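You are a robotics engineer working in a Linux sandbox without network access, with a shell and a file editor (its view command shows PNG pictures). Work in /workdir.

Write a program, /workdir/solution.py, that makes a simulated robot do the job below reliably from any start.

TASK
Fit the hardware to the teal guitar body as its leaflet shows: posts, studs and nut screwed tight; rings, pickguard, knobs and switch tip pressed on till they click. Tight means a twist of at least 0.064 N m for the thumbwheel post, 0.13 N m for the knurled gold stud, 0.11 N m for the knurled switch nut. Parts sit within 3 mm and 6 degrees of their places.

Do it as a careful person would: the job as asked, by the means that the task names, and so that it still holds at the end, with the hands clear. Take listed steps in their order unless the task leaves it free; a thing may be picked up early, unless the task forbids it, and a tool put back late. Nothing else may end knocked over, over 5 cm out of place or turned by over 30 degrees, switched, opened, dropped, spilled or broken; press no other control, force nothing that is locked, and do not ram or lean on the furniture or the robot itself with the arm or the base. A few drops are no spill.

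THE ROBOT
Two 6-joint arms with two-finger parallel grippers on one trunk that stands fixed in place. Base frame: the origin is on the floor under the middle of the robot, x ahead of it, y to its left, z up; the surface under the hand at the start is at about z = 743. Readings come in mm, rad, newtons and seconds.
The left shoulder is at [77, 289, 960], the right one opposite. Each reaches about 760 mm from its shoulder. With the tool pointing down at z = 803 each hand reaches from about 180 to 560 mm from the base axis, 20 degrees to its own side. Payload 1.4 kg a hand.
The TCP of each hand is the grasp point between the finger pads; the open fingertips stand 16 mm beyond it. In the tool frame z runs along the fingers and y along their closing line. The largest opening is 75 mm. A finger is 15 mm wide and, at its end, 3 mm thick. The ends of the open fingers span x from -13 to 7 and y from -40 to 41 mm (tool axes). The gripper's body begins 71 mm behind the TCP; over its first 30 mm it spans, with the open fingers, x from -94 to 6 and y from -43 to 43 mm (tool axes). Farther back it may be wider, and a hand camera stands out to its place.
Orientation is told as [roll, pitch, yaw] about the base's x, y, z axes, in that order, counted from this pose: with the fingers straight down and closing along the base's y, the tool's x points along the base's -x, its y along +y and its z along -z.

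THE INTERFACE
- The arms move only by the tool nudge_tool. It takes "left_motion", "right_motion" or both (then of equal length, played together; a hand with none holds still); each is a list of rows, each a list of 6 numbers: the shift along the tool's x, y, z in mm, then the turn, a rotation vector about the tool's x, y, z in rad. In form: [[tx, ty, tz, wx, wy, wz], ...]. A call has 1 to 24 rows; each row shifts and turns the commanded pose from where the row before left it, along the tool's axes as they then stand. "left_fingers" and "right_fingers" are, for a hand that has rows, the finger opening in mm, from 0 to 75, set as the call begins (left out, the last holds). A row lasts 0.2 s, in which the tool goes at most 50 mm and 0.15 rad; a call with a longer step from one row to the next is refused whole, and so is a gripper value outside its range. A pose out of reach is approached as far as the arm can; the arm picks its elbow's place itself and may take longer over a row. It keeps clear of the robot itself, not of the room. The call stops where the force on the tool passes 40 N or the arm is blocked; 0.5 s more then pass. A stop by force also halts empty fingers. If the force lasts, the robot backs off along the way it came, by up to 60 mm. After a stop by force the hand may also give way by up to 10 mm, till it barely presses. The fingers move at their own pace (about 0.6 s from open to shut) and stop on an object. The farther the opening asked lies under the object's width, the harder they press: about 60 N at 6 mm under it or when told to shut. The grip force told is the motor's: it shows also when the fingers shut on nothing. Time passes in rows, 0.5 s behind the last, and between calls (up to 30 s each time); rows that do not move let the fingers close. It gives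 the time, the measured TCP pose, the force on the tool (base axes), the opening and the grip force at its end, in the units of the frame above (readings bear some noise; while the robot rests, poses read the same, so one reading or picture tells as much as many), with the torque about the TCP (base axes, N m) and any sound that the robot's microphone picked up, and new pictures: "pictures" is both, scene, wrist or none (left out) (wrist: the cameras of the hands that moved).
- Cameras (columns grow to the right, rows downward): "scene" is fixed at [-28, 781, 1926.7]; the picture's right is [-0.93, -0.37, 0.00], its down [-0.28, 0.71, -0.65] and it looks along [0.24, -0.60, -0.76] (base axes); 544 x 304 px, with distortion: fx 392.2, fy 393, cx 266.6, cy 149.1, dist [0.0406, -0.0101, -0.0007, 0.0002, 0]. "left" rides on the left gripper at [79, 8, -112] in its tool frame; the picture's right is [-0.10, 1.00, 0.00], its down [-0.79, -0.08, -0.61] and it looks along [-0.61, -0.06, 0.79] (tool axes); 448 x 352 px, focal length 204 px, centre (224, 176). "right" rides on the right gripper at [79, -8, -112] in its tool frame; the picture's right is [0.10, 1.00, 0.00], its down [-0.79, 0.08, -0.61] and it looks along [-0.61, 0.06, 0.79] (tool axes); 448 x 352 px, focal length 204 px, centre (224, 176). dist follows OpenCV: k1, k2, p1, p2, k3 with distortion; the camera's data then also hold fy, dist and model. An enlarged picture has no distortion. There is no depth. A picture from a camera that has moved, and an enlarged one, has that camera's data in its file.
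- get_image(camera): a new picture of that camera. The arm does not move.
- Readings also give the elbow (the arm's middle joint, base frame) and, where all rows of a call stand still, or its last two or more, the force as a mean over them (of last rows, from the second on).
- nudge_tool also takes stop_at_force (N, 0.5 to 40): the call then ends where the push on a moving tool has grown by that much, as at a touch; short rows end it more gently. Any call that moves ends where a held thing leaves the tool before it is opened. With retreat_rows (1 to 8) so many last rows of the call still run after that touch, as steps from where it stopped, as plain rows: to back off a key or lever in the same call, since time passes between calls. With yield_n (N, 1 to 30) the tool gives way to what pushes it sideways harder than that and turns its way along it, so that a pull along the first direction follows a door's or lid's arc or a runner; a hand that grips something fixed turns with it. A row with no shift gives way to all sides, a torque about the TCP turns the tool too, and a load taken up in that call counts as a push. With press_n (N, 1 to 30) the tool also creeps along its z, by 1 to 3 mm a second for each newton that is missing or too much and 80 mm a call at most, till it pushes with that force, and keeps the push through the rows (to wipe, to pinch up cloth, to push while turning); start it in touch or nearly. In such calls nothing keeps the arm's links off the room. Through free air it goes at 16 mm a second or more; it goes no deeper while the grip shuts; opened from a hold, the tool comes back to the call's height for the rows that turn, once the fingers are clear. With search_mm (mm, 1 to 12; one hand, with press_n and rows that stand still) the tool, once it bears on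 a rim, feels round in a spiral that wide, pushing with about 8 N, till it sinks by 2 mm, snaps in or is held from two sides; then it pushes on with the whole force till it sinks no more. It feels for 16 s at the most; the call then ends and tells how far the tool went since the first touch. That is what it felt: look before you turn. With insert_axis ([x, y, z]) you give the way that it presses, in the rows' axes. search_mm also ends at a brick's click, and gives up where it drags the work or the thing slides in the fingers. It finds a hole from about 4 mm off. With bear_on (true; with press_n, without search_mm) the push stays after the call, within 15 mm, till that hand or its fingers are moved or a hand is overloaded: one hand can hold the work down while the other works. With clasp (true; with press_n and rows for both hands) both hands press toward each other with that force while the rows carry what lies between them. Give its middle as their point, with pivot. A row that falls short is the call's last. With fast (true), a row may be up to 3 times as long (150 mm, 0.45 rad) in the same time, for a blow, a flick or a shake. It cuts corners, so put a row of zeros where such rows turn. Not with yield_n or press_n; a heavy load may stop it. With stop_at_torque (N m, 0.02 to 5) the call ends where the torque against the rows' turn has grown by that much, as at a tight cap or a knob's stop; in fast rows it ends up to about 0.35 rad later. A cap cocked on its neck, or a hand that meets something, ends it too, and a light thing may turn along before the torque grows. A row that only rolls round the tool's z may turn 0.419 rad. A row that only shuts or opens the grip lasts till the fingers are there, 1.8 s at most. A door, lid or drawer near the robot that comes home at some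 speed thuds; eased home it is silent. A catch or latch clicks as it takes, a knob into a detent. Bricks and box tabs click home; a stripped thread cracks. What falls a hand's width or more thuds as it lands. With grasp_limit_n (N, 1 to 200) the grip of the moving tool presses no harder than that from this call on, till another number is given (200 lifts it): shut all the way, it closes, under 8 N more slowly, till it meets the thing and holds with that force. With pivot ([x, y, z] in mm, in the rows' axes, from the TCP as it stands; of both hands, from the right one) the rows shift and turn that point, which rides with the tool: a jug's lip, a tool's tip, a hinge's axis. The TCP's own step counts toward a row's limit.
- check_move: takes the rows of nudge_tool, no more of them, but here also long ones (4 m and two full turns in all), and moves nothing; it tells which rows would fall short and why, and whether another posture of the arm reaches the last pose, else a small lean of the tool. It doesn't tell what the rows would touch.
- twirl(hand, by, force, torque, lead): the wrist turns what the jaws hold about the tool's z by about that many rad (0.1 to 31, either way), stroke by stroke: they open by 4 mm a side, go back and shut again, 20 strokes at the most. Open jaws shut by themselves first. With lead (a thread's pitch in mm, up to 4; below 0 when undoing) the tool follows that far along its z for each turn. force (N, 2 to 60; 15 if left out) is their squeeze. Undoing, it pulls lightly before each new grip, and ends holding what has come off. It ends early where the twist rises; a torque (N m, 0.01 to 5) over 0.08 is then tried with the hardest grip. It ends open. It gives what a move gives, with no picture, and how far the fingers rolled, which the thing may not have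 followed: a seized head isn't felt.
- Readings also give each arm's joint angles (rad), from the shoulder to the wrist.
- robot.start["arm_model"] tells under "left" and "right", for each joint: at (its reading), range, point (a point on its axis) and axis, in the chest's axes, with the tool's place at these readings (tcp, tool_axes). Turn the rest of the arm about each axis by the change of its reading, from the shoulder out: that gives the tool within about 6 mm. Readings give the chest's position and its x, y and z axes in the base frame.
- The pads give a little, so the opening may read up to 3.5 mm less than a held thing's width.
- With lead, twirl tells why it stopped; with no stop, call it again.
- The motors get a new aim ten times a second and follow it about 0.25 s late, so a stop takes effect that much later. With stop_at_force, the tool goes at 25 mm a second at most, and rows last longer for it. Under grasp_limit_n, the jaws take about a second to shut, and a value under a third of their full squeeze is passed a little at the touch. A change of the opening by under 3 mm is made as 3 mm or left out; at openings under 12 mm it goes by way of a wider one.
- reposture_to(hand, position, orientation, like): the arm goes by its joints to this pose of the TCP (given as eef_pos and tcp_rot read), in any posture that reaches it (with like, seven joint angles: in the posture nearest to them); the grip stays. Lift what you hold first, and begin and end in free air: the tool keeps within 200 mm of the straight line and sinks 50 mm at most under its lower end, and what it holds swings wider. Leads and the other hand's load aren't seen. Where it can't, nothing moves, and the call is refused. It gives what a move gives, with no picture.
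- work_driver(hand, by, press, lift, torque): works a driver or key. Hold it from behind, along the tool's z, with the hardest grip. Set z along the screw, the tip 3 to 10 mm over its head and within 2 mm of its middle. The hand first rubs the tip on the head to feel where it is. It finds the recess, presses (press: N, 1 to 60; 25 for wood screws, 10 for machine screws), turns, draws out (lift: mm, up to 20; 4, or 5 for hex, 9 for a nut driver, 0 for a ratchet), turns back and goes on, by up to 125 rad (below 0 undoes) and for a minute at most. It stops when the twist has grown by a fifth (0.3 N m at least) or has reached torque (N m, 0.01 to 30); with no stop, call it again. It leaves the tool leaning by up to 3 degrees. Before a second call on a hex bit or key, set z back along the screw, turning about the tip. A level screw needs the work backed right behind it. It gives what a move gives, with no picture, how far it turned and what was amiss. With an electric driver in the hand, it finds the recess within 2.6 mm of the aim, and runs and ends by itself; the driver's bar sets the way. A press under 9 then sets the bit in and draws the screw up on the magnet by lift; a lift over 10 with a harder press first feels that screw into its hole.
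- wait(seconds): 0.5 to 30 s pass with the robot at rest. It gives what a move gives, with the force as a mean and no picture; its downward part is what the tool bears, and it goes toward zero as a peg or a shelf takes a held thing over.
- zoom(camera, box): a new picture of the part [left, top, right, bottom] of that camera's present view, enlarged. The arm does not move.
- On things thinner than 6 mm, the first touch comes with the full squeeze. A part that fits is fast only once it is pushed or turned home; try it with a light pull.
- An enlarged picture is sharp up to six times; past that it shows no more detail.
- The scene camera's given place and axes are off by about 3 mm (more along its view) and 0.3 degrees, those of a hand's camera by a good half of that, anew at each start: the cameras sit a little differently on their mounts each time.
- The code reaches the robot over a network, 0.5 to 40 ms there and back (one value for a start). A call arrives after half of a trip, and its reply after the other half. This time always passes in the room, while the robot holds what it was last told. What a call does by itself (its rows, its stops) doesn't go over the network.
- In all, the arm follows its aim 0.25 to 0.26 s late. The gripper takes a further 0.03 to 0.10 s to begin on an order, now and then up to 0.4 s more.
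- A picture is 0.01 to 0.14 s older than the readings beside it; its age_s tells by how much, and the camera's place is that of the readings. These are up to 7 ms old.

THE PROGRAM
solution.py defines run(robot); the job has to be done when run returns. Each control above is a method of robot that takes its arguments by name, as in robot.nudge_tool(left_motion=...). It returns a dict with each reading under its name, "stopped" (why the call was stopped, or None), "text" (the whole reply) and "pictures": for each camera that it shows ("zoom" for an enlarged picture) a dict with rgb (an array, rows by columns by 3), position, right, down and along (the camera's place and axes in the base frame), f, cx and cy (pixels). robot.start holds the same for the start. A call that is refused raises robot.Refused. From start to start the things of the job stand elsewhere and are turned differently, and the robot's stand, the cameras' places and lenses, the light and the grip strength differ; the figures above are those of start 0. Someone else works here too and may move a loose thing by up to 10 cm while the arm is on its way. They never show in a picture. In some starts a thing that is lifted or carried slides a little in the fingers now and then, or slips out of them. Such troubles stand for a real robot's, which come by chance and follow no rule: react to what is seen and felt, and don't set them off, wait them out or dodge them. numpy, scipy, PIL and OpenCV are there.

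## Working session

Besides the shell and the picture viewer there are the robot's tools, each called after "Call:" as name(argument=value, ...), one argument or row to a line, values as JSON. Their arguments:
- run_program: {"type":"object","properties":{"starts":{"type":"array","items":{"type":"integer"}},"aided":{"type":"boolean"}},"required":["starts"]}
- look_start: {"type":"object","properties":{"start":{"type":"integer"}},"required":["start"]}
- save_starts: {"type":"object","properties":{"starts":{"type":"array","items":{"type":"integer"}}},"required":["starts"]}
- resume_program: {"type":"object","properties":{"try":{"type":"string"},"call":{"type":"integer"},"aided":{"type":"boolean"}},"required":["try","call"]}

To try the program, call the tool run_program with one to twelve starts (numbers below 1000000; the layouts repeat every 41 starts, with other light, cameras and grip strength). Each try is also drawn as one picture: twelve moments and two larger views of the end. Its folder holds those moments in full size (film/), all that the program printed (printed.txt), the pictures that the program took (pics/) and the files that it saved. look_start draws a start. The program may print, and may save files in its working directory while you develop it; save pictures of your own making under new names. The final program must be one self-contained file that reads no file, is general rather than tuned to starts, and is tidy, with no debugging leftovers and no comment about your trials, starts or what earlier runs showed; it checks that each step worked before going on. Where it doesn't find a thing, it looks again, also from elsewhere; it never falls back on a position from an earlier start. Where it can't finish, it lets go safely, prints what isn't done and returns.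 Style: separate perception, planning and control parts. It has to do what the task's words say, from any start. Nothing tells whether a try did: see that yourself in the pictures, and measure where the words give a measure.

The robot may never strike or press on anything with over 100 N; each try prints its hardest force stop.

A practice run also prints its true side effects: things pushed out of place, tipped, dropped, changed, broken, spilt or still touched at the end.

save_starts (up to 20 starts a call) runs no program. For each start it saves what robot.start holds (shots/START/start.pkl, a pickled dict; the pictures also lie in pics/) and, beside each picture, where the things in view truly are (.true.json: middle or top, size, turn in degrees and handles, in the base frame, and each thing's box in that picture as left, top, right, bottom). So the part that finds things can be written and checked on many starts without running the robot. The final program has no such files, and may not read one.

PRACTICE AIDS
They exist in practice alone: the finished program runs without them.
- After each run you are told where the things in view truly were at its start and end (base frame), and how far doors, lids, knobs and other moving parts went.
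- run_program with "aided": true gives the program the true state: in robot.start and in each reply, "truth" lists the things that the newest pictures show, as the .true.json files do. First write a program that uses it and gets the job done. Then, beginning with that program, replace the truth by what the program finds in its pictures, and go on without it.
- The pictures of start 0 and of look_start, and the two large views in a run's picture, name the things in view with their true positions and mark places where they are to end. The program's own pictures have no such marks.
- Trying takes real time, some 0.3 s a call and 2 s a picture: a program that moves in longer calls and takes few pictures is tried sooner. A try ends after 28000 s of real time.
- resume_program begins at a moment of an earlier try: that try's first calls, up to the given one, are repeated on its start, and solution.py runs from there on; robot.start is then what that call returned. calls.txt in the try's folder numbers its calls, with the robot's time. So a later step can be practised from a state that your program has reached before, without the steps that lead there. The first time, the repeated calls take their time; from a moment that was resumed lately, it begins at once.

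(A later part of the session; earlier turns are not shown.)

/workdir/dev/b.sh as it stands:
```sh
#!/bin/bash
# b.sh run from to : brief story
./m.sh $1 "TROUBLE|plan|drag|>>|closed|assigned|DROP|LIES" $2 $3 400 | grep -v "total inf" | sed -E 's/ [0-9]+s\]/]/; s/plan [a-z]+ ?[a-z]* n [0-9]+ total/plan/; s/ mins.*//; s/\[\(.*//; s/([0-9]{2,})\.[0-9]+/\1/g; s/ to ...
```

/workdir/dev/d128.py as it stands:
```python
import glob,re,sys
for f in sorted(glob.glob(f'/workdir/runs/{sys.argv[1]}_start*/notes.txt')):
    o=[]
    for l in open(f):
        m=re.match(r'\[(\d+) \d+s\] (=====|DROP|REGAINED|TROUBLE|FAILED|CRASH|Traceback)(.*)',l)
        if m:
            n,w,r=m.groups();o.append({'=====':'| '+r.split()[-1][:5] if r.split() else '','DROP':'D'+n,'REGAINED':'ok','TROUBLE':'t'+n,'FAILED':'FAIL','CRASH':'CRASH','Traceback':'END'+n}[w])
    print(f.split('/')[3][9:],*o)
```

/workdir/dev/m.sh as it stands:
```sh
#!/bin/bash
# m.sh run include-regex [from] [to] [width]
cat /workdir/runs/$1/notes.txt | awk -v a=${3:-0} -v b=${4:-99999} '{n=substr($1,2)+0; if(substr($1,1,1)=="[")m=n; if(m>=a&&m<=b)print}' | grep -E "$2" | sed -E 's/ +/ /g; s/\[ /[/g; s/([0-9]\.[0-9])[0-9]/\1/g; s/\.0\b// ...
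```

Call:
run_program(
  starts=[31,32,33,34,35,36,37,38,39,40,68,71],
  aided=false,
)

```text
start 31: the program ran to its end; ended at 2844 s after 2269 calls; force stops 0; side effects: none; picture: runs/041_start31/film.png
truly, at the start (base frame, mm): cream humbucker middle [261.0, -577.0, 751.0], turned 90.0 degrees; silver humbucker middle [299.0, -515.0, 751.0], turned -76.0 degrees; black humbucker middle [664.0, -660.0, 751.0], turned 174.0 degrees; saddle bridge middle [502.0, 99.0, 746.0], turned -172.0 degrees; gold tailpiece middle [618.0, 38.0, 747.0], turned -79.0 degrees; round switch plate middle [332.0, -650.0, 749.0], turned 115.0 degrees; thumbwheel post middle [607.0, 98.0, 755.0], turned -8.0 degrees; thumbwheel post middle [733.0, 30.0, 755.0], turned 135.0 degrees; knurled gold stud middle [576.0, 179.0, 753.0], turned -5.0 degrees; knurled gold stud middle [547.0, 223.0, 753.0], turned -86.0 degrees; pickup ring middle [443.0, -529.0, 744.0], turned -106.0 degrees; pickup ring middle [671.0, -554.0, 744.0], turned 145.0 degrees; pickup ring middle [304.0, -681.0, 744.0], turned -67.0 degrees; cream pickguard middle [547.0, -584.0, 755.0], turned -90.0 degrees; amber volume knob middle [338.0, 35.0, 748.0], turned 167.0 degrees; amber volume knob middle [368.0, 143.0, 748.0], turned -9.0 degrees
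truly, at the end (base frame, mm): cream humbucker middle [419.0, -332.0, 784.0], turned 90.0 degrees; silver humbucker middle [419.0, -276.0, 784.0], turned -90.0 degrees; black humbucker middle [419.0, -220.0, 784.0], turned 90.0 degrees; saddle bridge middle [419.0, -174.0, 800.0], turned 90.0 degrees; gold tailpiece middle [419.0, -126.0, 792.0], turned -91.0 degrees; round switch plate middle [503.0, -391.0, 786.0], turned -33.0 degrees; thumbwheel post middle [457.0, -174.0, 791.0], turned -23.0 degrees; thumbwheel post middle [383.0, -174.0, 791.0], turned -90.0 degrees; knurled gold stud middle [379.0, -126.0, 788.0], turned 67.0 degrees; knurled gold stud middle [461.0, -126.0, 788.0], turned -112.0 degrees; pickup ring middle [420.0, -220.0, 789.0], turned -90.0 degrees; pickup ring middle [420.0, -276.0, 789.0], turned -90.0 degrees; pickup ring middle [420.0, -332.0, 789.0], turned -90.0 degrees; cream pickguard middle [348.0, -306.0, 793.0], turned -90.0 degrees; amber volume knob middle [322.0, -202.0, 796.0], turned -12.0 degrees; amber volume knob middle [294.0, -156.0, 796.0], turned -26.0 degrees
Trying again: the gold stud is not where it was.
Trying again: the gold stud is not where it was.

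start 32: the program ran to its end; ended at 2182 s after 1864 calls; force stops 0; side effects: none; picture: runs/041_start32/film.png
truly, at the start (base frame, mm): cream humbucker middle [338.0, -670.0, 751.0], turned -60.0 degrees; silver humbucker middle [307.0, -515.0, 751.0], turned 146.0 degrees; black humbucker middle [328.0, -594.0, 751.0], turned -82.0 degrees; saddle bridge middle [344.0, 62.0, 746.0], turned 63.0 degrees; gold tailpiece middle [686.0, 64.0, 747.0], turned -118.0 degrees; round switch plate middle [499.0, -536.0, 741.0], turned -167.0 degrees; thumbwheel post middle [694.0, -7.0, 755.0], turned -99.0 degrees; thumbwheel post middle [306.0, 244.0, 755.0], turned -73.0 degrees; knurled gold stud middle [393.0, 138.0, 753.0], turned 83.0 degrees; knurled gold stud middle [454.0, 54.0, 753.0], turned 97.0 degrees; pickup ring middle [691.0, -548.0, 744.0], turned -93.0 degrees; pickup ring middle [426.0, -555.0, 744.0], turned 32.0 degrees; pickup ring middle [445.0, -661.0, 744.0], turned -77.0 degrees; cream pickguard middle [591.0, -583.0, 755.0], turned -87.0 degrees; amber volume knob middle [317.0, 179.0, 748.0], turned -107.0 degrees; amber volume knob middle [570.0, 115.0, 748.0], turned 83.0 degrees
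truly, at the end (base frame, mm): cream humbucker middle [338.0, -670.0, 751.0], turned -60.0 degrees; silver humbucker middle [307.0, -515.0, 751.0], turned 146.0 degrees; black humbucker middle [328.0, -594.0, 751.0], turned -82.0 degrees; saddle bridge middle [344.0, 62.0, 746.0], turned 63.0 degrees; gold tailpiece middle [686.0, 64.0, 747.0], turned -118.0 degrees; round switch plate middle [499.0, -536.0, 741.0], turned -167.0 degrees; thumbwheel post middle [638.0, -54.0, 748.0], turned -38.0 degrees; thumbwheel post middle [507.0, -174.0, 791.0], turned -169.0 degrees; knurled gold stud middle [393.0, 138.0, 753.0], turned 83.0 degrees; knurled gold stud middle [454.0, 54.0, 753.0], turned 97.0 degrees; pickup ring middle [691.0, -548.0, 744.0], turned -93.0 degrees; pickup ring middle [426.0, -555.0, 744.0], turned 32.0 degrees; pickup ring middle [445.0, -661.0, 744.0], turned -77.0 degrees; cream pickguard middle [591.0, -583.0, 755.0], turned -87.0 degrees; amber volume knob middle [317.0, 179.0, 748.0], turned -107.0 degrees; amber volume knob middle [570.0, 115.0, 748.0], turned 83.0 degrees
Trying again: the thumbwheel post is not where it was.
Trying again: the thumbwheel post is not where it was.
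Trying again: the thumbwheel post is not where it was.
Trying again: the thumbwheel post is not where it was.
Trying again: the thumbwheel post is not where it was.
Trying again: a thumbwheel post is nowhere to be seen.
Trying again: the thumbwheel post is not where it was.
Trying again: a thumbwheel post is nowhere to be seen.
Trying again: a thumbwheel post is nowhere to be seen.

start 33: the program ran to its end; ended at 2661 s after 2283 calls; force stops 1, the hardest at 40 N; side effects: none; picture: runs/041_start33/film.png
truly, at the start (base frame, mm): cream humbucker middle [330.0, -510.0, 751.0], turned -89.0 degrees; silver humbucker middle [374.0, -374.0, 751.0], turned -88.0 degrees; black humbucker middle [378.0, -431.0, 751.0], turned -88.0 degrees; saddle bridge middle [365.0, 378.0, 746.0], turned 104.0 degrees; gold tailpiece middle [701.0, 293.0, 747.0], turned -65.0 degrees; round switch plate middle [405.0, -515.0, 746.0], turned 0.0 degrees; thumbwheel post middle [597.0, 257.0, 755.0], turned 136.0 degrees; thumbwheel post middle [353.0, 299.0, 755.0], turned -22.0 degrees; knurled gold stud middle [354.0, 239.0, 753.0], turned -101.0 degrees; knurled gold stud middle [422.0, 295.0, 753.0], turned 164.0 degrees; pickup ring middle [493.0, -435.0, 744.0], turned 160.0 degrees; pickup ring middle [754.0, -392.0, 744.0], turned -127.0 degrees; pickup ring middle [445.0, -544.0, 744.0], turned -80.0 degrees; cream pickguard middle [597.0, -411.0, 755.0], turned -90.0 degrees; amber volume knob middle [513.0, 383.0, 748.0], turned -159.0 degrees; amber volume knob middle [658.0, 211.0, 748.0], turned 77.0 degrees
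truly, at the end (base frame, mm): cream humbucker middle [470.0, -182.0, 784.0], turned -90.0 degrees; silver humbucker middle [469.0, -125.0, 784.0], turned -90.0 degrees; black humbucker middle [470.0, -70.0, 784.0], turned -90.0 degrees; saddle bridge middle [469.0, -23.0, 800.0], turned 90.0 degrees; gold tailpiece middle [470.0, 23.0, 792.0], turned -90.0 degrees; round switch plate middle [553.0, -242.0, 786.0], turned -62.0 degrees; thumbwheel post middle [507.0, -24.0, 791.0], turned 123.0 degrees; thumbwheel post middle [433.0, -24.0, 791.0], turned 57.0 degrees; knurled gold stud middle [429.0, 24.0, 788.0], turned -127.0 degrees; knurled gold stud middle [511.0, 24.0, 788.0], turned 137.0 degrees; pickup ring middle [470.0, -70.0, 789.0], turned 90.0 degrees; pickup ring middle [470.0, -126.0, 789.0], turned -90.0 degrees; pickup ring middle [470.0, -182.0, 789.0], turned 90.0 degrees; cream pickguard middle [398.0, -155.0, 793.0], turned -90.0 degrees; amber volume knob middle [344.0, -6.0, 796.0], turned -8.0 degrees; amber volume knob middle [372.0, -52.0, 796.0], turned -42.0 degrees
Trying again: the gold stud is not where it was.
Trying again: the right arm: stopped in row 6 (right hand): the force on the tool passed its limit at 40 N (the readings are from after the stop); the commanded pose is now the measured one.

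start 34: the program ran to its end; ended at 2251 s after 1931 calls; force stops 0; side effects: none; picture: runs/041_start34/film.png
truly, at the start (base frame, mm): cream humbucker middle [389.0, -580.0, 751.0], turned -158.0 degrees; silver humbucker middle [457.0, -440.0, 751.0], turned -162.0 degrees; black humbucker middle [336.0, -466.0, 751.0], turned -121.0 degrees; saddle bridge middle [726.0, 292.0, 746.0], turned 78.0 degrees; gold tailpiece middle [520.0, 367.0, 747.0], turned 136.0 degrees; round switch plate middle [495.0, -542.0, 741.0], turned 71.0 degrees; thumbwheel post middle [312.0, 225.0, 755.0], turned 19.0 degrees; thumbwheel post middle [661.0, 58.0, 755.0], turned 131.0 degrees; knurled gold stud middle [388.0, 180.0, 753.0], turned -23.0 degrees; knurled gold stud middle [568.0, 114.0, 753.0], turned 59.0 degrees; pickup ring middle [531.0, -444.0, 744.0], turned 179.0 degrees; pickup ring middle [690.0, -568.0, 744.0], turned 126.0 degrees; pickup ring middle [775.0, -446.0, 744.0], turned -95.0 degrees; cream pickguard middle [586.0, -465.0, 755.0], turned -90.0 degrees; amber volume knob middle [391.0, 134.0, 748.0], turned -143.0 degrees; amber volume knob middle [322.0, 313.0, 748.0], turned -16.0 degrees
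truly, at the end (base frame, mm): cream humbucker middle [470.0, -232.0, 784.0], turned -90.0 degrees; silver humbucker middle [470.0, -176.0, 784.0], turned -90.0 degrees; black humbucker middle [470.0, -120.0, 784.0], turned -90.0 degrees; saddle bridge middle [470.0, -73.0, 800.0], turned 90.0 degrees; gold tailpiece middle [468.0, -26.0, 792.0], turned 89.0 degrees; round switch plate middle [555.0, -292.0, 786.0], turned 14.0 degrees; thumbwheel post middle [433.0, -74.0, 791.0], turned 120.0 degrees; thumbwheel post middle [507.0, -74.0, 791.0], turned 146.0 degrees; knurled gold stud middle [510.0, -26.0, 788.0], turned -34.0 degrees; knurled gold stud middle [428.0, -26.0, 788.0], turned 21.0 degrees; pickup ring middle [470.0, -120.0, 789.0], turned -90.0 degrees; pickup ring middle [470.0, -232.0, 789.0], turned -90.0 degrees; pickup ring middle [470.0, -176.0, 789.0], turned -90.0 degrees; cream pickguard middle [398.0, -206.0, 793.0], turned -90.0 degrees; amber volume knob middle [372.0, -102.0, 796.0], turned -22.0 degrees; amber volume knob middle [344.0, -56.0, 796.0], turned 131.0 degrees
Trying again: the amber knob is not where it was.

start 35: the program ran to its end; ended at 3080 s after 2369 calls; force stops 0; side effects: eg switch tip is still touched; picture: runs/041_start35/film.png
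truly, at the start (base frame, mm): cream humbucker middle [315.0, -648.0, 751.0], turned -121.0 degrees; silver humbucker middle [367.0, -470.0, 751.0], turned 166.0 degrees; black humbucker middle [361.0, -563.0, 751.0], turned 98.0 degrees; saddle bridge middle [743.0, 73.0, 746.0], turned 9.0 degrees; gold tailpiece middle [571.0, 181.0, 747.0], turned -27.0 degrees; round switch plate middle [463.0, -548.0, 741.0], turned -82.0 degrees; thumbwheel post middle [600.0, 327.0, 755.0], turned 161.0 degrees; knurled gold stud middle [345.0, 130.0, 753.0], turned 17.0 degrees; knurled gold stud middle [374.0, 224.0, 753.0], turned -18.0 degrees; pickup ring middle [502.0, -644.0, 744.0], turned 177.0 degrees; pickup ring middle [714.0, -536.0, 744.0], turned -113.0 degrees; pickup ring middle [671.0, -646.0, 744.0], turned 41.0 degrees; cream pickguard middle [586.0, -515.0, 755.0], turned -90.0 degrees; amber volume knob middle [322.0, 221.0, 748.0], turned -59.0 degrees; amber volume knob middle [375.0, 270.0, 748.0], turned 9.0 degrees; black tone knob middle [330.0, 59.0, 748.0], turned 1.0 degrees
truly, at the end (base frame, mm): cream humbucker middle [470.0, -281.0, 784.0], turned -90.0 degrees; silver humbucker middle [470.0, -226.0, 784.0], turned 90.0 degrees; black humbucker middle [470.0, -169.0, 784.0], turned 90.0 degrees; saddle bridge middle [743.0, 73.0, 746.0], turned 9.0 degrees; gold tailpiece middle [469.0, -76.0, 792.0], turned 89.0 degrees; round switch plate middle [554.0, -342.0, 786.0], turned 113.0 degrees; thumbwheel post middle [507.0, -124.0, 791.0], turned -61.0 degrees; thumbwheel post middle [433.0, -124.0, 791.0], turned 118.0 degrees; knurled gold stud middle [429.0, -76.0, 788.0], turned -168.0 degrees; knurled gold stud middle [511.0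, -76.0, 788.0], turned -27.0 degrees; pickup ring middle [470.0, -226.0, 789.0], turned 90.0 degrees; pickup ring middle [470.0, -170.0, 789.0], turned 90.0 degrees; pickup ring middle [470.0, -282.0, 789.0], turned 90.0 degrees; cream pickguard middle [549.0, -508.0, 749.0], turned -94.0 degrees; amber volume knob middle [372.0, -152.0, 796.0], turned -89.0 degrees; amber volume knob middle [344.0, -106.0, 796.0], turned 98.0 degrees
Trying again: the bridge is not where it was.
Trying again: the hands have no way to move the bridge.
Trying again: the bridge is not where it was.
Trying again: the bridge is not where it was.
Trying again: the bridge is not where it was.
Trying again: the bridge is not where it was.
Trying again: the pickguard is not where it was.
Trying again: the bridge is not where it was.
Trying again: the bridge is not where it was.
Trying again: the bridge is not where it was.
Trying again: the pickguard is not where it was.
Trying again: the pickguard is not where it was.
Trying again: the pickguard is not where it was.
Trying again: the pickguard is not where it was.
Trying again: the pickguard is not where it was.
Trying again: the pickguard is not where it was.
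Trying again: the pickguard is not where it was.
Trying again: the fingers do not get round the pickguard.
Trying again: the pickguard is not where it was.
Trying again: the pickguard is not where it was.

start 36: the program ran to its end; ended at 1830 s after 1682 calls; force stops 0; side effects: none; picture: runs/041_start36/film.png
truly, at the start (base frame, mm): cream humbucker middle [292.0, -321.0, 751.0], turned 101.0 degrees; silver humbucker middle [444.0, -387.0, 751.0], turned 109.0 degrees; black humbucker middle [348.0, -415.0, 751.0], turned 67.0 degrees; saddle bridge middle [507.0, 270.0, 746.0], turned -4.0 degrees; gold tailpiece middle [560.0, 318.0, 747.0], turned 12.0 degrees; round switch plate middle [443.0, -480.0, 741.0], turned 35.0 degrees; thumbwheel post middle [435.0, 449.0, 755.0], turned -28.0 degrees; thumbwheel post middle [238.0, 262.0, 755.0], turned -64.0 degrees; knurled gold stud middle [358.0, 342.0, 753.0], turned 170.0 degrees; knurled gold stud middle [410.0, 302.0, 753.0], turned -83.0 degrees; pickup ring middle [409.0, -317.0, 744.0], turned -87.0 degrees; pickup ring middle [446.0, -482.0, 746.0], turned -39.0 degrees; pickup ring middle [630.0, -350.0, 744.0], turned -150.0 degrees; cream pickguard middle [536.0, -365.0, 755.0], turned -90.0 degrees; amber volume knob middle [318.0, 275.0, 748.0], turned -29.0 degrees; amber volume knob middle [393.0, 226.0, 748.0], turned -77.0 degrees
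truly, at the end (base frame, mm): cream humbucker middle [420.0, -132.0, 784.0], turned 90.0 degrees; silver humbucker middle [419.0, -76.0, 784.0], turned 90.0 degrees; black humbucker middle [420.0, -20.0, 784.0], turned 90.0 degrees; saddle bridge middle [421.0, 27.0, 800.0], turned -90.0 degrees; gold tailpiece middle [419.0, 74.0, 792.0], turned -91.0 degrees; round switch plate middle [503.0, -191.0, 786.0], turned 84.0 degrees; thumbwheel post middle [383.0, 26.0, 791.0], turned 49.0 degrees; thumbwheel post middle [457.0, 26.0, 791.0], turned 127.0 degrees; knurled gold stud middle [461.0, 74.0, 788.0], turned 162.0 degrees; knurled gold stud middle [379.0, 74.0, 788.0], turned -58.0 degrees; pickup ring middle [420.0, -20.0, 789.0], turned -90.0 degrees; pickup ring middle [420.0, -132.0, 789.0], turned -90.0 degrees; pickup ring middle [420.0, -76.0, 789.0], turned -90.0 degrees; cream pickguard middle [348.0, -106.0, 793.0], turned -90.0 degrees; amber volume knob middle [294.0, 44.0, 796.0], turned -90.0 degrees; amber volume knob middle [322.0, -2.0, 796.0], turned -63.0 degrees

start 37: the program ran to its end; ended at 2063 s after 1812 calls; force stops 0; side effects: none; picture: runs/041_start37/film.png
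truly, at the start (base frame, mm): cream humbucker middle [299.0, -496.0, 751.0], turned -165.0 degrees; silver humbucker middle [275.0, -331.0, 751.0], turned -80.0 degrees; black humbucker middle [306.0, -411.0, 751.0], turned -96.0 degrees; saddle bridge middle [509.0, 468.0, 746.0], turned 115.0 degrees; gold tailpiece middle [657.0, 335.0, 747.0], turned 58.0 degrees; round switch plate middle [586.0, -343.0, 741.0], turned -105.0 degrees; thumbwheel post middle [296.0, 236.0, 755.0], turned -152.0 degrees; knurled gold stud middle [263.0, 395.0, 753.0], turned 27.0 degrees; knurled gold stud middle [546.0, 314.0, 753.0], turned 76.0 degrees; pickup ring middle [383.0, -337.0, 744.0], turned -78.0 degrees; pickup ring middle [434.0, -455.0, 744.0], turned 93.0 degrees; pickup ring middle [664.0, -352.0, 744.0], turned -141.0 degrees; cream pickguard middle [536.0, -365.0, 755.0], turned -90.0 degrees; amber volume knob middle [591.0, 215.0, 748.0], turned -72.0 degrees; amber volume knob middle [312.0, 358.0, 748.0], turned -139.0 degrees; black tone knob middle [268.0, 446.0, 748.0], turned 178.0 degrees
truly, at the end (base frame, mm): cream humbucker middle [419.0, -132.0, 784.0], turned -90.0 degrees; silver humbucker middle [420.0, -76.0, 784.0], turned -90.0 degrees; black humbucker middle [420.0, -20.0, 784.0], turned -90.0 degrees; saddle bridge middle [420.0, 27.0, 800.0], turned 90.0 degrees; gold tailpiece middle [419.0, 74.0, 792.0], turned -91.0 degrees; round switch plate middle [503.0, -192.0, 786.0], turned -131.0 degrees; thumbwheel post middle [457.0, 26.0, 791.0], turned 144.0 degrees; thumbwheel post middle [383.0, 26.0, 791.0], turned 162.0 degrees; knurled gold stud middle [461.0, 74.0, 788.0], turned 45.0 degrees; knurled gold stud middle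 [379.0, 74.0, 788.0], turned -50.0 degrees; pickup ring middle [420.0, -20.0, 789.0], turned -90.0 degrees; pickup ring middle [420.0, -132.0, 789.0], turned 90.0 degrees; pickup ring middle [420.0, -76.0, 789.0], turned -90.0 degrees; cream pickguard middle [348.0, -106.0, 793.0], turned -90.0 degrees; amber volume knob middle [322.0, -2.0, 796.0], turned 31.0 degrees; amber volume knob middle [294.0, 44.0, 796.0], turned -52.0 degrees
Trying again: the switch tip is not where it was.

start 38: the program ran to its end; ended at 2042 s after 1840 calls; force stops 0; side effects: none; picture: runs/041_start38/film.png
truly, at the start (base frame, mm): cream humbucker middle [310.0, -499.0, 751.0], turned 151.0 degrees; silver humbucker middle [273.0, -327.0, 751.0], turned -76.0 degrees; black humbucker middle [312.0, -412.0, 751.0], turned -86.0 degrees; saddle bridge middle [532.0, 284.0, 746.0], turned 1.0 degrees; gold tailpiece middle [573.0, 258.0, 747.0], turned 5.0 degrees; round switch plate middle [418.0, -480.0, 747.0], turned -136.0 degrees; thumbwheel post middle [302.0, 221.0, 755.0], turned 43.0 degrees; knurled gold stud middle [376.0, 392.0, 753.0], turned -26.0 degrees; knurled gold stud middle [370.0, 450.0, 753.0], turned 143.0 degrees; pickup ring middle [417.0, -331.0, 744.0], turned -97.0 degrees; pickup ring middle [427.0, -425.0, 744.0], turned -157.0 degrees; pickup ring middle [749.0, -326.0, 744.0], turned 24.0 degrees; cream pickguard middle [536.0, -365.0, 755.0], turned -90.0 degrees; amber volume knob middle [347.0, 302.0, 748.0], turned -59.0 degrees; amber volume knob middle [297.0, 448.0, 748.0], turned 128.0 degrees; black tone knob middle [271.0, 275.0, 748.0], turned -29.0 degrees
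truly, at the end (base frame, mm): cream humbucker middle [420.0, -132.0, 784.0], turned 90.0 degrees; silver humbucker middle [420.0, -76.0, 784.0], turned -90.0 degrees; black humbucker middle [419.0, -20.0, 784.0], turned -90.0 degrees; saddle bridge middle [419.0, 27.0, 800.0], turned -90.0 degrees; gold tailpiece middle [419.0, 75.0, 792.0], turned -90.0 degrees; round switch plate middle [503.0, -191.0, 786.0], turned -87.0 degrees; thumbwheel post middle [383.0, 26.0, 791.0], turned 110.0 degrees; thumbwheel post middle [457.0, 26.0, 791.0], turned 148.0 degrees; knurled gold stud middle [379.0, 74.0, 788.0], turned -4.0 degrees; knurled gold stud middle [461.0, 74.0, 788.0], turned 149.0 degrees; pickup ring middle [420.0, -20.0, 789.0], turned -90.0 degrees; pickup ring middle [420.0, -132.0, 789.0], turned -90.0 degrees; pickup ring middle [420.0, -76.0, 789.0], turned 90.0 degrees; cream pickguard middle [348.0, -106.0, 793.0], turned -90.0 degrees; amber volume knob middle [322.0, -2.0, 796.0], turned -76.0 degrees; amber volume knob middle [294.0, 44.0, 796.0], turned 36.0 degrees
Trying again: the right arm: stopped in row 1 (right hand): the arm was blocked (hand on something outside); the commanded pose is now the measured one.
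Trying again: the switch plate cannot be put there as it is held.

start 39: the program ran to its end; ended at 2174 s after 1897 calls; force stops 0; side effects: none; picture: runs/041_start39/film.png
truly, at the start (base frame, mm): cream humbucker middle [348.0, -580.0, 751.0], turned 72.0 degrees; silver humbucker middle [371.0, -414.0, 751.0], turned -53.0 degrees; black humbucker middle [348.0, -488.0, 751.0], turned -87.0 degrees; saddle bridge middle [730.0, 187.0, 746.0], turned -73.0 degrees; gold tailpiece middle [450.0, 358.0, 747.0], turned 86.0 degrees; round switch plate middle [594.0, -488.0, 758.0], turned 46.0 degrees; thumbwheel post middle [566.0, 223.0, 755.0], turned -61.0 degrees; thumbwheel post middle [357.0, 215.0, 755.0], turned 129.0 degrees; knurled gold stud middle [388.0, 274.0, 753.0], turned -7.0 degrees; knurled gold stud middle [430.0, 209.0, 753.0], turned -25.0 degrees; pickup ring middle [479.0, -417.0, 744.0], turned -83.0 degrees; pickup ring middle [714.0, -548.0, 744.0], turned -75.0 degrees; pickup ring middle [473.0, -523.0, 744.0], turned -160.0 degrees; cream pickguard middle [582.0, -482.0, 755.0], turned -92.0 degrees; amber volume knob middle [629.0, 313.0, 748.0], turned -91.0 degrees; amber volume knob middle [586.0, 157.0, 748.0], turned -58.0 degrees
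truly, at the end (base frame, mm): cream humbucker middle [470.0, -232.0, 784.0], turned 90.0 degrees; silver humbucker middle [470.0, -176.0, 784.0], turned -90.0 degrees; black humbucker middle [470.0, -120.0, 784.0], turned -90.0 degrees; saddle bridge middle [471.0, -75.0, 800.0], turned -90.0 degrees; gold tailpiece middle [469.0, -26.0, 792.0], turned 89.0 degrees; round switch plate middle [555.0, -291.0, 786.0], turned -78.0 degrees; thumbwheel post middle [507.0, -74.0, 791.0], turned -31.0 degrees; thumbwheel post middle [433.0, -74.0, 791.0], turned 104.0 degrees; knurled gold stud middle [511.0, -26.0, 788.0], turned -32.0 degrees; knurled gold stud middle [429.0, -26.0, 788.0], turned 4.0 degrees; pickup ring middle [470.0, -120.0, 789.0], turned -90.0 degrees; pickup ring middle [470.0, -232.0, 789.0], turned -90.0 degrees; pickup ring middle [470.0, -176.0, 789.0], turned -90.0 degrees; cream pickguard middle [398.0, -206.0, 793.0], turned -90.0 degrees; amber volume knob middle [344.0, -56.0, 796.0], turned 17.0 degrees; amber volume knob middle [372.0, -102.0, 796.0], turned -88.0 degrees
Trying again: the left arm: stopped in row 11 (left hand): the held thing left the tool; the commanded pose is now the measured one.

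start 40: the program ran to its end; ended at 3019 s after 2436 calls; force stops 0; side effects: sp pickup was pushed out of place; picture: runs/041_start40/film.png
truly, at the start (base frame, mm): cream humbucker middle [380.0, -571.0, 751.0], turned -46.0 degrees; silver humbucker middle [762.0, -498.0, 751.0], turned 20.0 degrees; black humbucker middle [411.0, -470.0, 751.0], turned -67.0 degrees; saddle bridge middle [625.0, 197.0, 746.0], turned -161.0 degrees; gold tailpiece middle [712.0, 187.0, 747.0], turned 20.0 degrees; round switch plate middle [596.0, -552.0, 749.0], turned 10.0 degrees; thumbwheel post middle [659.0, 278.0, 755.0], turned 83.0 degrees; thumbwheel post middle [380.0, 238.0, 755.0], turned -61.0 degrees; knurled gold stud middle [541.0, 297.0, 753.0], turned -22.0 degrees; knurled gold stud middle [338.0, 209.0, 753.0], turned -142.0 degrees; pickup ring middle [528.0, -414.0, 744.0], turned -94.0 degrees; pickup ring middle [537.0, -487.0, 744.0], turned -88.0 degrees; pickup ring middle [554.0, -591.0, 744.0], turned 142.0 degrees; cream pickguard middle [636.0, -465.0, 755.0], turned -90.0 degrees; amber volume knob middle [484.0, 385.0, 748.0], turned 120.0 degrees; amber volume knob middle [453.0, 186.0, 748.0], turned -93.0 degrees
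truly, at the end (base frame, mm): cream humbucker middle [520.0, -232.0, 784.0], turned -90.0 degrees; silver humbucker middle [786.0, -469.0, 751.0], turned 24.0 degrees; black humbucker middle [521.0, -120.0, 784.0], turned -90.0 degrees; saddle bridge middle [521.0, -74.0, 800.0], turned -90.0 degrees; gold tailpiece middle [521.0, -27.0, 792.0], turned 89.0 degrees; round switch plate middle [605.0, -292.0, 786.0], turned 41.0 degrees; thumbwheel post middle [484.0, -74.0, 791.0], turned 23.0 degrees; knurled gold stud middle [562.0, -26.0, 788.0], turned -20.0 degrees; knurled gold stud middle [480.0, -26.0, 788.0], turned -57.0 degrees; pickup ring middle [521.0, -120.0, 789.0], turned -90.0 degrees; pickup ring middle [521.0, -176.0, 789.0], turned -90.0 degrees; pickup ring middle [521.0, -232.0, 789.0], turned 90.0 degrees; cream pickguard middle [449.0, -206.0, 793.0], turned -90.0 degrees; amber volume knob middle [395.0, -56.0, 796.0], turned 45.0 degrees; amber volume knob middle [423.0, -102.0, 796.0], turned 31.0 degrees; black tone knob middle [441.0, -50.0, 796.0], turned -12.0 degrees
Trying again: the left arm: stopped in row 5 (left hand): the held thing left the tool; the commanded pose is now the measured one.
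Trying again: the hands have no way to move the silver humbucker.
Trying again: the hands have no way to move the silver humbucker.
Trying again: the hands have no way to move the silver humbucker.
Trying again: the hands have no way to move the silver humbucker.
Trying again: the hands have no way to move the silver humbucker.
Trying again: the hands have no way to move the silver humbucker.
Trying again: the left arm: stopped in row 13 (left hand): the held thing left the tool; the commanded pose is now the measured one.

start 68: the program ran to its end; ended at 2170 s after 1892 calls; force stops 0; side effects: none; picture: runs/041_start68/film.png
truly, at the start (base frame, mm): cream humbucker middle [260.0, -436.0, 751.0], turned -180.0 degrees; silver humbucker middle [310.0, -585.0, 751.0], turned 157.0 degrees; black humbucker middle [423.0, -608.0, 751.0], turned -53.0 degrees; saddle bridge middle [251.0, 276.0, 746.0], turned 1.0 degrees; gold tailpiece middle [565.0, 181.0, 747.0], turned -3.0 degrees; round switch plate middle [473.0, -515.0, 746.0], turned -109.0 degrees; thumbwheel post middle [609.0, 285.0, 755.0], turned 4.0 degrees; thumbwheel post middle [643.0, 174.0, 755.0], turned 156.0 degrees; knurled gold stud middle [521.0, 177.0, 753.0], turned -96.0 degrees; knurled gold stud middle [377.0, 274.0, 753.0], turned 130.0 degrees; pickup ring middle [420.0, -422.0, 744.0], turned -87.0 degrees; pickup ring middle [416.0, -500.0, 744.0], turned -107.0 degrees; pickup ring middle [646.0, -366.0, 744.0], turned 150.0 degrees; cream pickguard middle [537.0, -465.0, 755.0], turned -89.0 degrees; amber volume knob middle [437.0, 406.0, 748.0], turned 31.0 degrees; amber volume knob middle [658.0, 235.0, 748.0], turned 1.0 degrees
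truly, at the end (base frame, mm): cream humbucker middle [420.0, -232.0, 784.0], turned -90.0 degrees; silver humbucker middle [420.0, -176.0, 784.0], turned 90.0 degrees; black humbucker middle [420.0, -120.0, 784.0], turned 90.0 degrees; saddle bridge middle [420.0, -74.0, 800.0], turned -90.0 degrees; gold tailpiece middle [419.0, -26.0, 792.0], turned 89.0 degrees; round switch plate middle [504.0, -292.0, 786.0], turned -5.0 degrees; thumbwheel post middle [383.0, -74.0, 791.0], turned -58.0 degrees; thumbwheel post middle [457.0, -74.0, 791.0], turned 177.0 degrees; knurled gold stud middle [379.0, -26.0, 788.0], turned 3.0 degrees; knurled gold stud middle [461.0, -26.0, 788.0], turned 121.0 degrees; pickup ring middle [420.0, -120.0, 789.0], turned -90.0 degrees; pickup ring middle [420.0, -232.0, 789.0], turned -90.0 degrees; pickup ring middle [420.0, -176.0, 789.0], turned -90.0 degrees; cream pickguard middle [348.0, -206.0, 793.0], turned -90.0 degrees; amber volume knob middle [294.0, -56.0, 796.0], turned 102.0 degrees; amber volume knob middle [322.0, -102.0, 796.0], turned -46.0 degrees
Trying again: the thumbwheel post has slipped out of the fingers.

start 71: the program ran to its end; ended at 2249 s after 1996 calls; force stops 0; side effects: none; picture: runs/041_start71/film.png
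truly, at the start (base frame, mm): cream humbucker middle [312.0, -462.0, 751.0], turned -120.0 degrees; silver humbucker middle [375.0, -308.0, 751.0], turned -93.0 degrees; black humbucker middle [361.0, -372.0, 751.0], turned -74.0 degrees; saddle bridge middle [685.0, 366.0, 746.0], turned -179.0 degrees; gold tailpiece middle [594.0, 244.0, 747.0], turned -32.0 degrees; round switch plate middle [663.0, -423.0, 741.0], turned 34.0 degrees; thumbwheel post middle [367.0, 223.0, 755.0], turned -122.0 degrees; thumbwheel post middle [677.0, 214.0, 755.0], turned -76.0 degrees; knurled gold stud middle [316.0, 423.0, 753.0], turned 22.0 degrees; knurled gold stud middle [534.0, 413.0, 753.0], turned 57.0 degrees; pickup ring middle [487.0, -325.0, 744.0], turned -88.0 degrees; pickup ring middle [472.0, -400.0, 744.0], turned -83.0 degrees; pickup ring middle [458.0, -490.0, 744.0], turned -78.0 degrees; cream pickguard middle [586.0, -365.0, 755.0], turned -90.0 degrees; amber volume knob middle [418.0, 330.0, 748.0], turned 28.0 degrees; amber volume knob middle [386.0, 408.0, 748.0], turned 162.0 degrees
truly, at the end (base frame, mm): cream humbucker middle [470.0, -132.0, 784.0], turned -90.0 degrees; silver humbucker middle [470.0, -76.0, 784.0], turned -90.0 degrees; black humbucker middle [470.0, -20.0, 784.0], turned -90.0 degrees; saddle bridge middle [470.0, 27.0, 800.0], turned 90.0 degrees; gold tailpiece middle [469.0, 74.0, 792.0], turned -91.0 degrees; round switch plate middle [553.0, -192.0, 786.0], turned 102.0 degrees; thumbwheel post middle [507.0, 26.0, 791.0], turned -145.0 degrees; thumbwheel post middle [433.0, 26.0, 791.0], turned -18.0 degrees; knurled gold stud middle [511.0, 74.0, 788.0], turned 32.0 degrees; knurled gold stud middle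 [429.0, 74.0, 788.0], turned -91.0 degrees; pickup ring middle [470.0, -20.0, 789.0], turned -90.0 degrees; pickup ring middle [470.0, -76.0, 789.0], turned -90.0 degrees; pickup ring middle [470.0, -132.0, 789.0], turned -90.0 degrees; cream pickguard middle [398.0, -106.0, 793.0], turned -90.0 degrees; amber volume knob middle [372.0, -2.0, 796.0], turned 150.0 degrees; amber volume knob middle [344.0, 44.0, 796.0], turned -78.0 degrees
Trying again: the left arm: stopped in row 4 (left hand): the held thing left the tool; the commanded pose is now the measured one.
Trying again: the bridge is not where it was.
```

```bash
cd /workdir/dev; python d128.py 041 | cut -c1-330; ./b.sh 041_start32 100 900 | head -c 5000
```

```text
31 | post | post | tailp | stud t720 t754 | stud | bridg | humbu | humbu | humbu | ring | ring | ring | pickg | knob | knob | knob | knob | plate | nut | tip
32 | post t306 t529 t621 | post t885 t1024 t1249 t1447 t1675 t1864 END1865
33 | post | post | tailp | stud t548 | stud | bridg | humbu | humbu | humbu | ring | ring t1336 | ring | pickg | knob | knob | knob | knob | plate | nut | tip
34 | post | post | tailp | stud | stud | bridg | humbu | humbu | humbu | ring | ring | ring | pickg | knob | knob | knob t1493 | knob | plate | nut | tip
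35 | post | post | tailp | stud | stud | bridg t887 t904 t925 t950 t971 t992 t1056 t1093 t1122 t1157 FAIL | humbu | humbu | humbu | ring | ring | ring | pickg t1686 t1706 t1727 t1738 t1770 t1800 t1817 t1862 t1905 t1936 FAIL | knob | knob | knob | knob | plate | nut | tip END2370
36 | post | post | tailp | stud | stud | bridg | humbu | humbu | humbu | ring | ring | ring | pickg | knob | knob | knob | knob | plate | nut | tip
37 | post | post | tailp | stud | stud | bridg | humbu | humbu | humbu | ring | ring | ring | pickg | knob | knob | knob | knob | plate | nut | tip t1721
38 | post | post | tailp | stud | stud | bridg | humbu | humbu | humbu | ring | ring | ring t1211 t1238 | pickg | knob | knob | knob | knob | plate | nut | tip
39 | post | post | tailp | stud | stud | bridg t841 | humbu | humbu | humbu | ring | ring | ring | pickg | knob | knob | knob | knob | plate | nut | tip
40 | post | post | tailp t433 | stud | stud | bridg | humbu | humbu t1268 t1293 t1318 t1355 t1392 t1429 t1582 | humbu | ring | ring | ring | pickg | knob | knob | knob | knob | plate | nut END2437
68 | post t168 | post | tailp | stud | stud | bridg | humbu | humbu | humbu | ring | ring | ring | pickg | knob | knob | knob | knob | plate | nut | tip
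71 | post | post | tailp t424 | stud | stud | bridg t927 | humbu | humbu | humbu | ring | ring | ring | pickg | knob | knob | knob | knob | plate | nut | tip
[140] assigned thumbwheel post 0.9 [319 242 755] 0
[140] assigned thumbwheel post 0.7 [697 -24 754] 0
[140] assigned tailpiece 0.9 [692 51 744] 0
[140] assigned gold stud 0.9 [461 47 749] 0
[140] assigned gold stud 0.9 [402 129 752] 0
[140] assigned bridge 0.9 [349 55 745] 0
[140] assigned black humbucker 0.9 [311 -608 753] 0
[140] assigned silver humbucker 0.9 [293 -527 749] 0
[140] assigned cream humbucker 0.9 [319 -685 756] 0
[140] assigned pickup ring 1 [677 -570 745] 0
[140] assigned pickup ring 1 [410 -573 745 ] 0
[140] assigned pickup ring 0.9 [426 -678 748] 0
[140] assigned pickguard 1 [576 -604 757] 0
[140] assigned black knob 0.8 [542 214 746 ] 0
[140] assigned amber knob 0.9 [578 104 746] 0
[140] assigned amber knob 0.9 [328 174 746] 0
[140] assigned switch plate 0.9 [486 -552 743] 0
[140] assigned switch nut 0.8 [446 166 740 ] 0
[140] assigned switch tip 0.9 [671 134 748] 0
[140] assigned black knob 0.7 [401 242 747] 0
[144] drag thumbwheel post -1.1 [-23 -10 0. ] tilt 0.8 side -0.7 [13 6.1 24]
[174] assigned thumbwheel post 0.6 [679 -38 749] 2
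[177] drag thumbwheel post -1.1 [-23 -10 0. ] tilt 1.2 side 0.9 [6.3 5.9 -7.8]
[207] assigned thumbwheel post 0.7 [671 -41 750] 1.5
[210] drag thumbwheel post -0.9 [-23 -10 0. ] tilt 0.8 side 0.7 [-0.9 6.3 -11]
[240] assigned thumbwheel post 0.7 [663 -45 750] 1.5
[243] drag thumbwheel post -0.3 [-23 -10 0. ] tilt 0.8 side 0.7 [-0.4 8.2 -23]
[262] assigned thumbwheel post 0.7 [658 -46 749] 1.6
[265] drag thumbwheel post -0.1 [-23 -10 0. ] tilt 0.9 side 0.7 [-1.7 5.3 -8.4]
[295] assigned thumbwheel post 0.7 [646 -53 749] 1.5
[299] plan 19 pick 7.2 put 3.5 right w 17 tilt 0.6 -0.9 side 0 0 lean 1.5 0 from [657 -42 750] to [444. -92. 785]
[306] TROUBLE the thumbwheel post is not where it was 
[345] assigned thumbwheel post 0.6 [647. -50 747] 1.6
[349] drag thumbwheel post 0.4 [-19 -17 0. ] tilt 0.9 side 0.3 [-4.2 -1.3 -9]
[486] assigned thumbwheel post 0.9 [319 240 754] 0
[486] assigned tailpiece 0.9 [695 47 749] 0
[486] assigned gold stud 0.9 [459 44 751] 0
[486] assigned gold stud 0.8 [402 128 752] 0
[486] assigned bridge 0.9 [350 55 744] 0
[486] assigned black humbucker 0.9 [311 -607 753] 0
[486] assigned silver humbucker 0.9 [295 -526 745 ] 0
[486] assigned cream humbucker 0.9 [319 -685 755 ] 0
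[486] assigned pickup ring 1 [677 -572 745] 0
[486] assigned pickup ring 1 [410 -573 745] 0
[486] assigned pickup ring 1 [427 -678 747 ] 0
[486] assigned pickguard 1 [576 -605 757] 0
[486] assigned black knob 0.8 [401 238 745] 0
[486] assigned black knob 0.9 [544 213 751] 0
[486] assigned amber knob 0.9 [579 101. 752] 0
[486] assigned amber knob 0.8 [328 175 747] 0
[486] assigned switch plate 0.9 [486 -555 742] 0
[486] assigned switch nut 0.7 [445 164 741] 0
[486] assigned switch tip 0.9 [672 132 749] 0
[486] assigned thumbwheel post 0.5 [644 -63 749] 1.5
[491] drag thumbwheel post 0.1 [-24 -9.8 0. ] tilt 1.1 side -0.1 [-3.7 18 -0.3]
[521] assigned thumbwheel post 0.7 [641 -66 750] 1.6
[525] plan 19 pick 7.8 put 3.5 right w 17 tilt 0.6 -0.9 side 0 0 lean 1.5 0 from [650 -53 749] to [446. -92. 785]
[529] TROUBLE the thumbwheel post is not where it was 
[568] assigned thumbwheel post 0.6 [641 -66 749] 1.6
[573] drag thumbwheel post 0.3 [-24 -9.7 0. ] tilt 1 side 0.1 [-3.5 14 -8]
[615] assigned thumbwheel post 0.6 [642 -69 750] 1.6
[619] plan 19 pick 7 put 3.5 right w 17 tilt 0.6 -0.9 side 0 0 lean 1.5 0 from [650 -57 749] to [450. -92. 785]
[621] TROUBLE the thumbwheel post is not where it was 
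[753] assigned thumbwheel post 0.9 [319 243 755] 0
[753] assigned tailpiece 0.9 [696 46 748] 0
[753] assigned gold stud 0.9 [403 130 751] 0
[753] assigned gold stud 0.9 [460 45 755] 0
[753] assigned bridge 0.9 [350 57 745] 0
[753] assigned black humbucker 0.8 [311 -607 752 ] 0
[753] assigned silver humbucker 0.9 [292 -527 748] 0
[753] assigned cream humbucker 0.7 [319 -684 755 ] 0
[753] assigned pickup ring 1 [412 -570 746] 0
[753] assigned pickup ring 1 [677 -571 745] 0
[753] assigned pickup ring 1 [427 -678 748 ] 0
[753] assigned pickguard 1 [577 -605 757] 0
[753] assigned black knob 0.9 [543 213 750] 0
[753] assigned amber knob 0.9 [578 101 751 ] 0
[753] assigned amber knob 0.9 [327 173 747] 0
[753] assigned switch plate 0.9 [486 -555 744] 0
[753] assigned switch nut 0.8 [446 166 739 ] 0
[753] assigned switch tip 0.9 [671 136 749] 0
[753] assigned thumbwheel post 0.5 [640 -69 750] 1.6
[753] assigned black knob 0.8 [401 243 744] 3.1
[757] plan 3.9 pick 1.5 put 2.4 right w 17 tilt 0.5 0.5 side 0 0 lean 0 0 from [314 241 749] to [506 -188 776]
[777] closed 15 8.7 23 [-0.2 -0.8 0.3]
[822] closed 15 14 18 [1.1 0.4 0]
[833] closed 15 14 18 [0.7 0.4 -0.2 ]
[843] closed 15 14 18 [-1.2 -0.5 0.4]
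[851] closed 15 14 18 [0.7 -0.4 0.1]
[859] closed 15 14 18 [2.3 0.6 0]
[861] >> nudge_tool {'stopped': 'stopped in row 6 (right hand): the torque grew by the amount asked; the commanded pose is now the meas
[865] closed 15 14 18 [-0.4 0.2 0.2]
[866] >> nudge_tool {'stopped': 'stopped in row 
```

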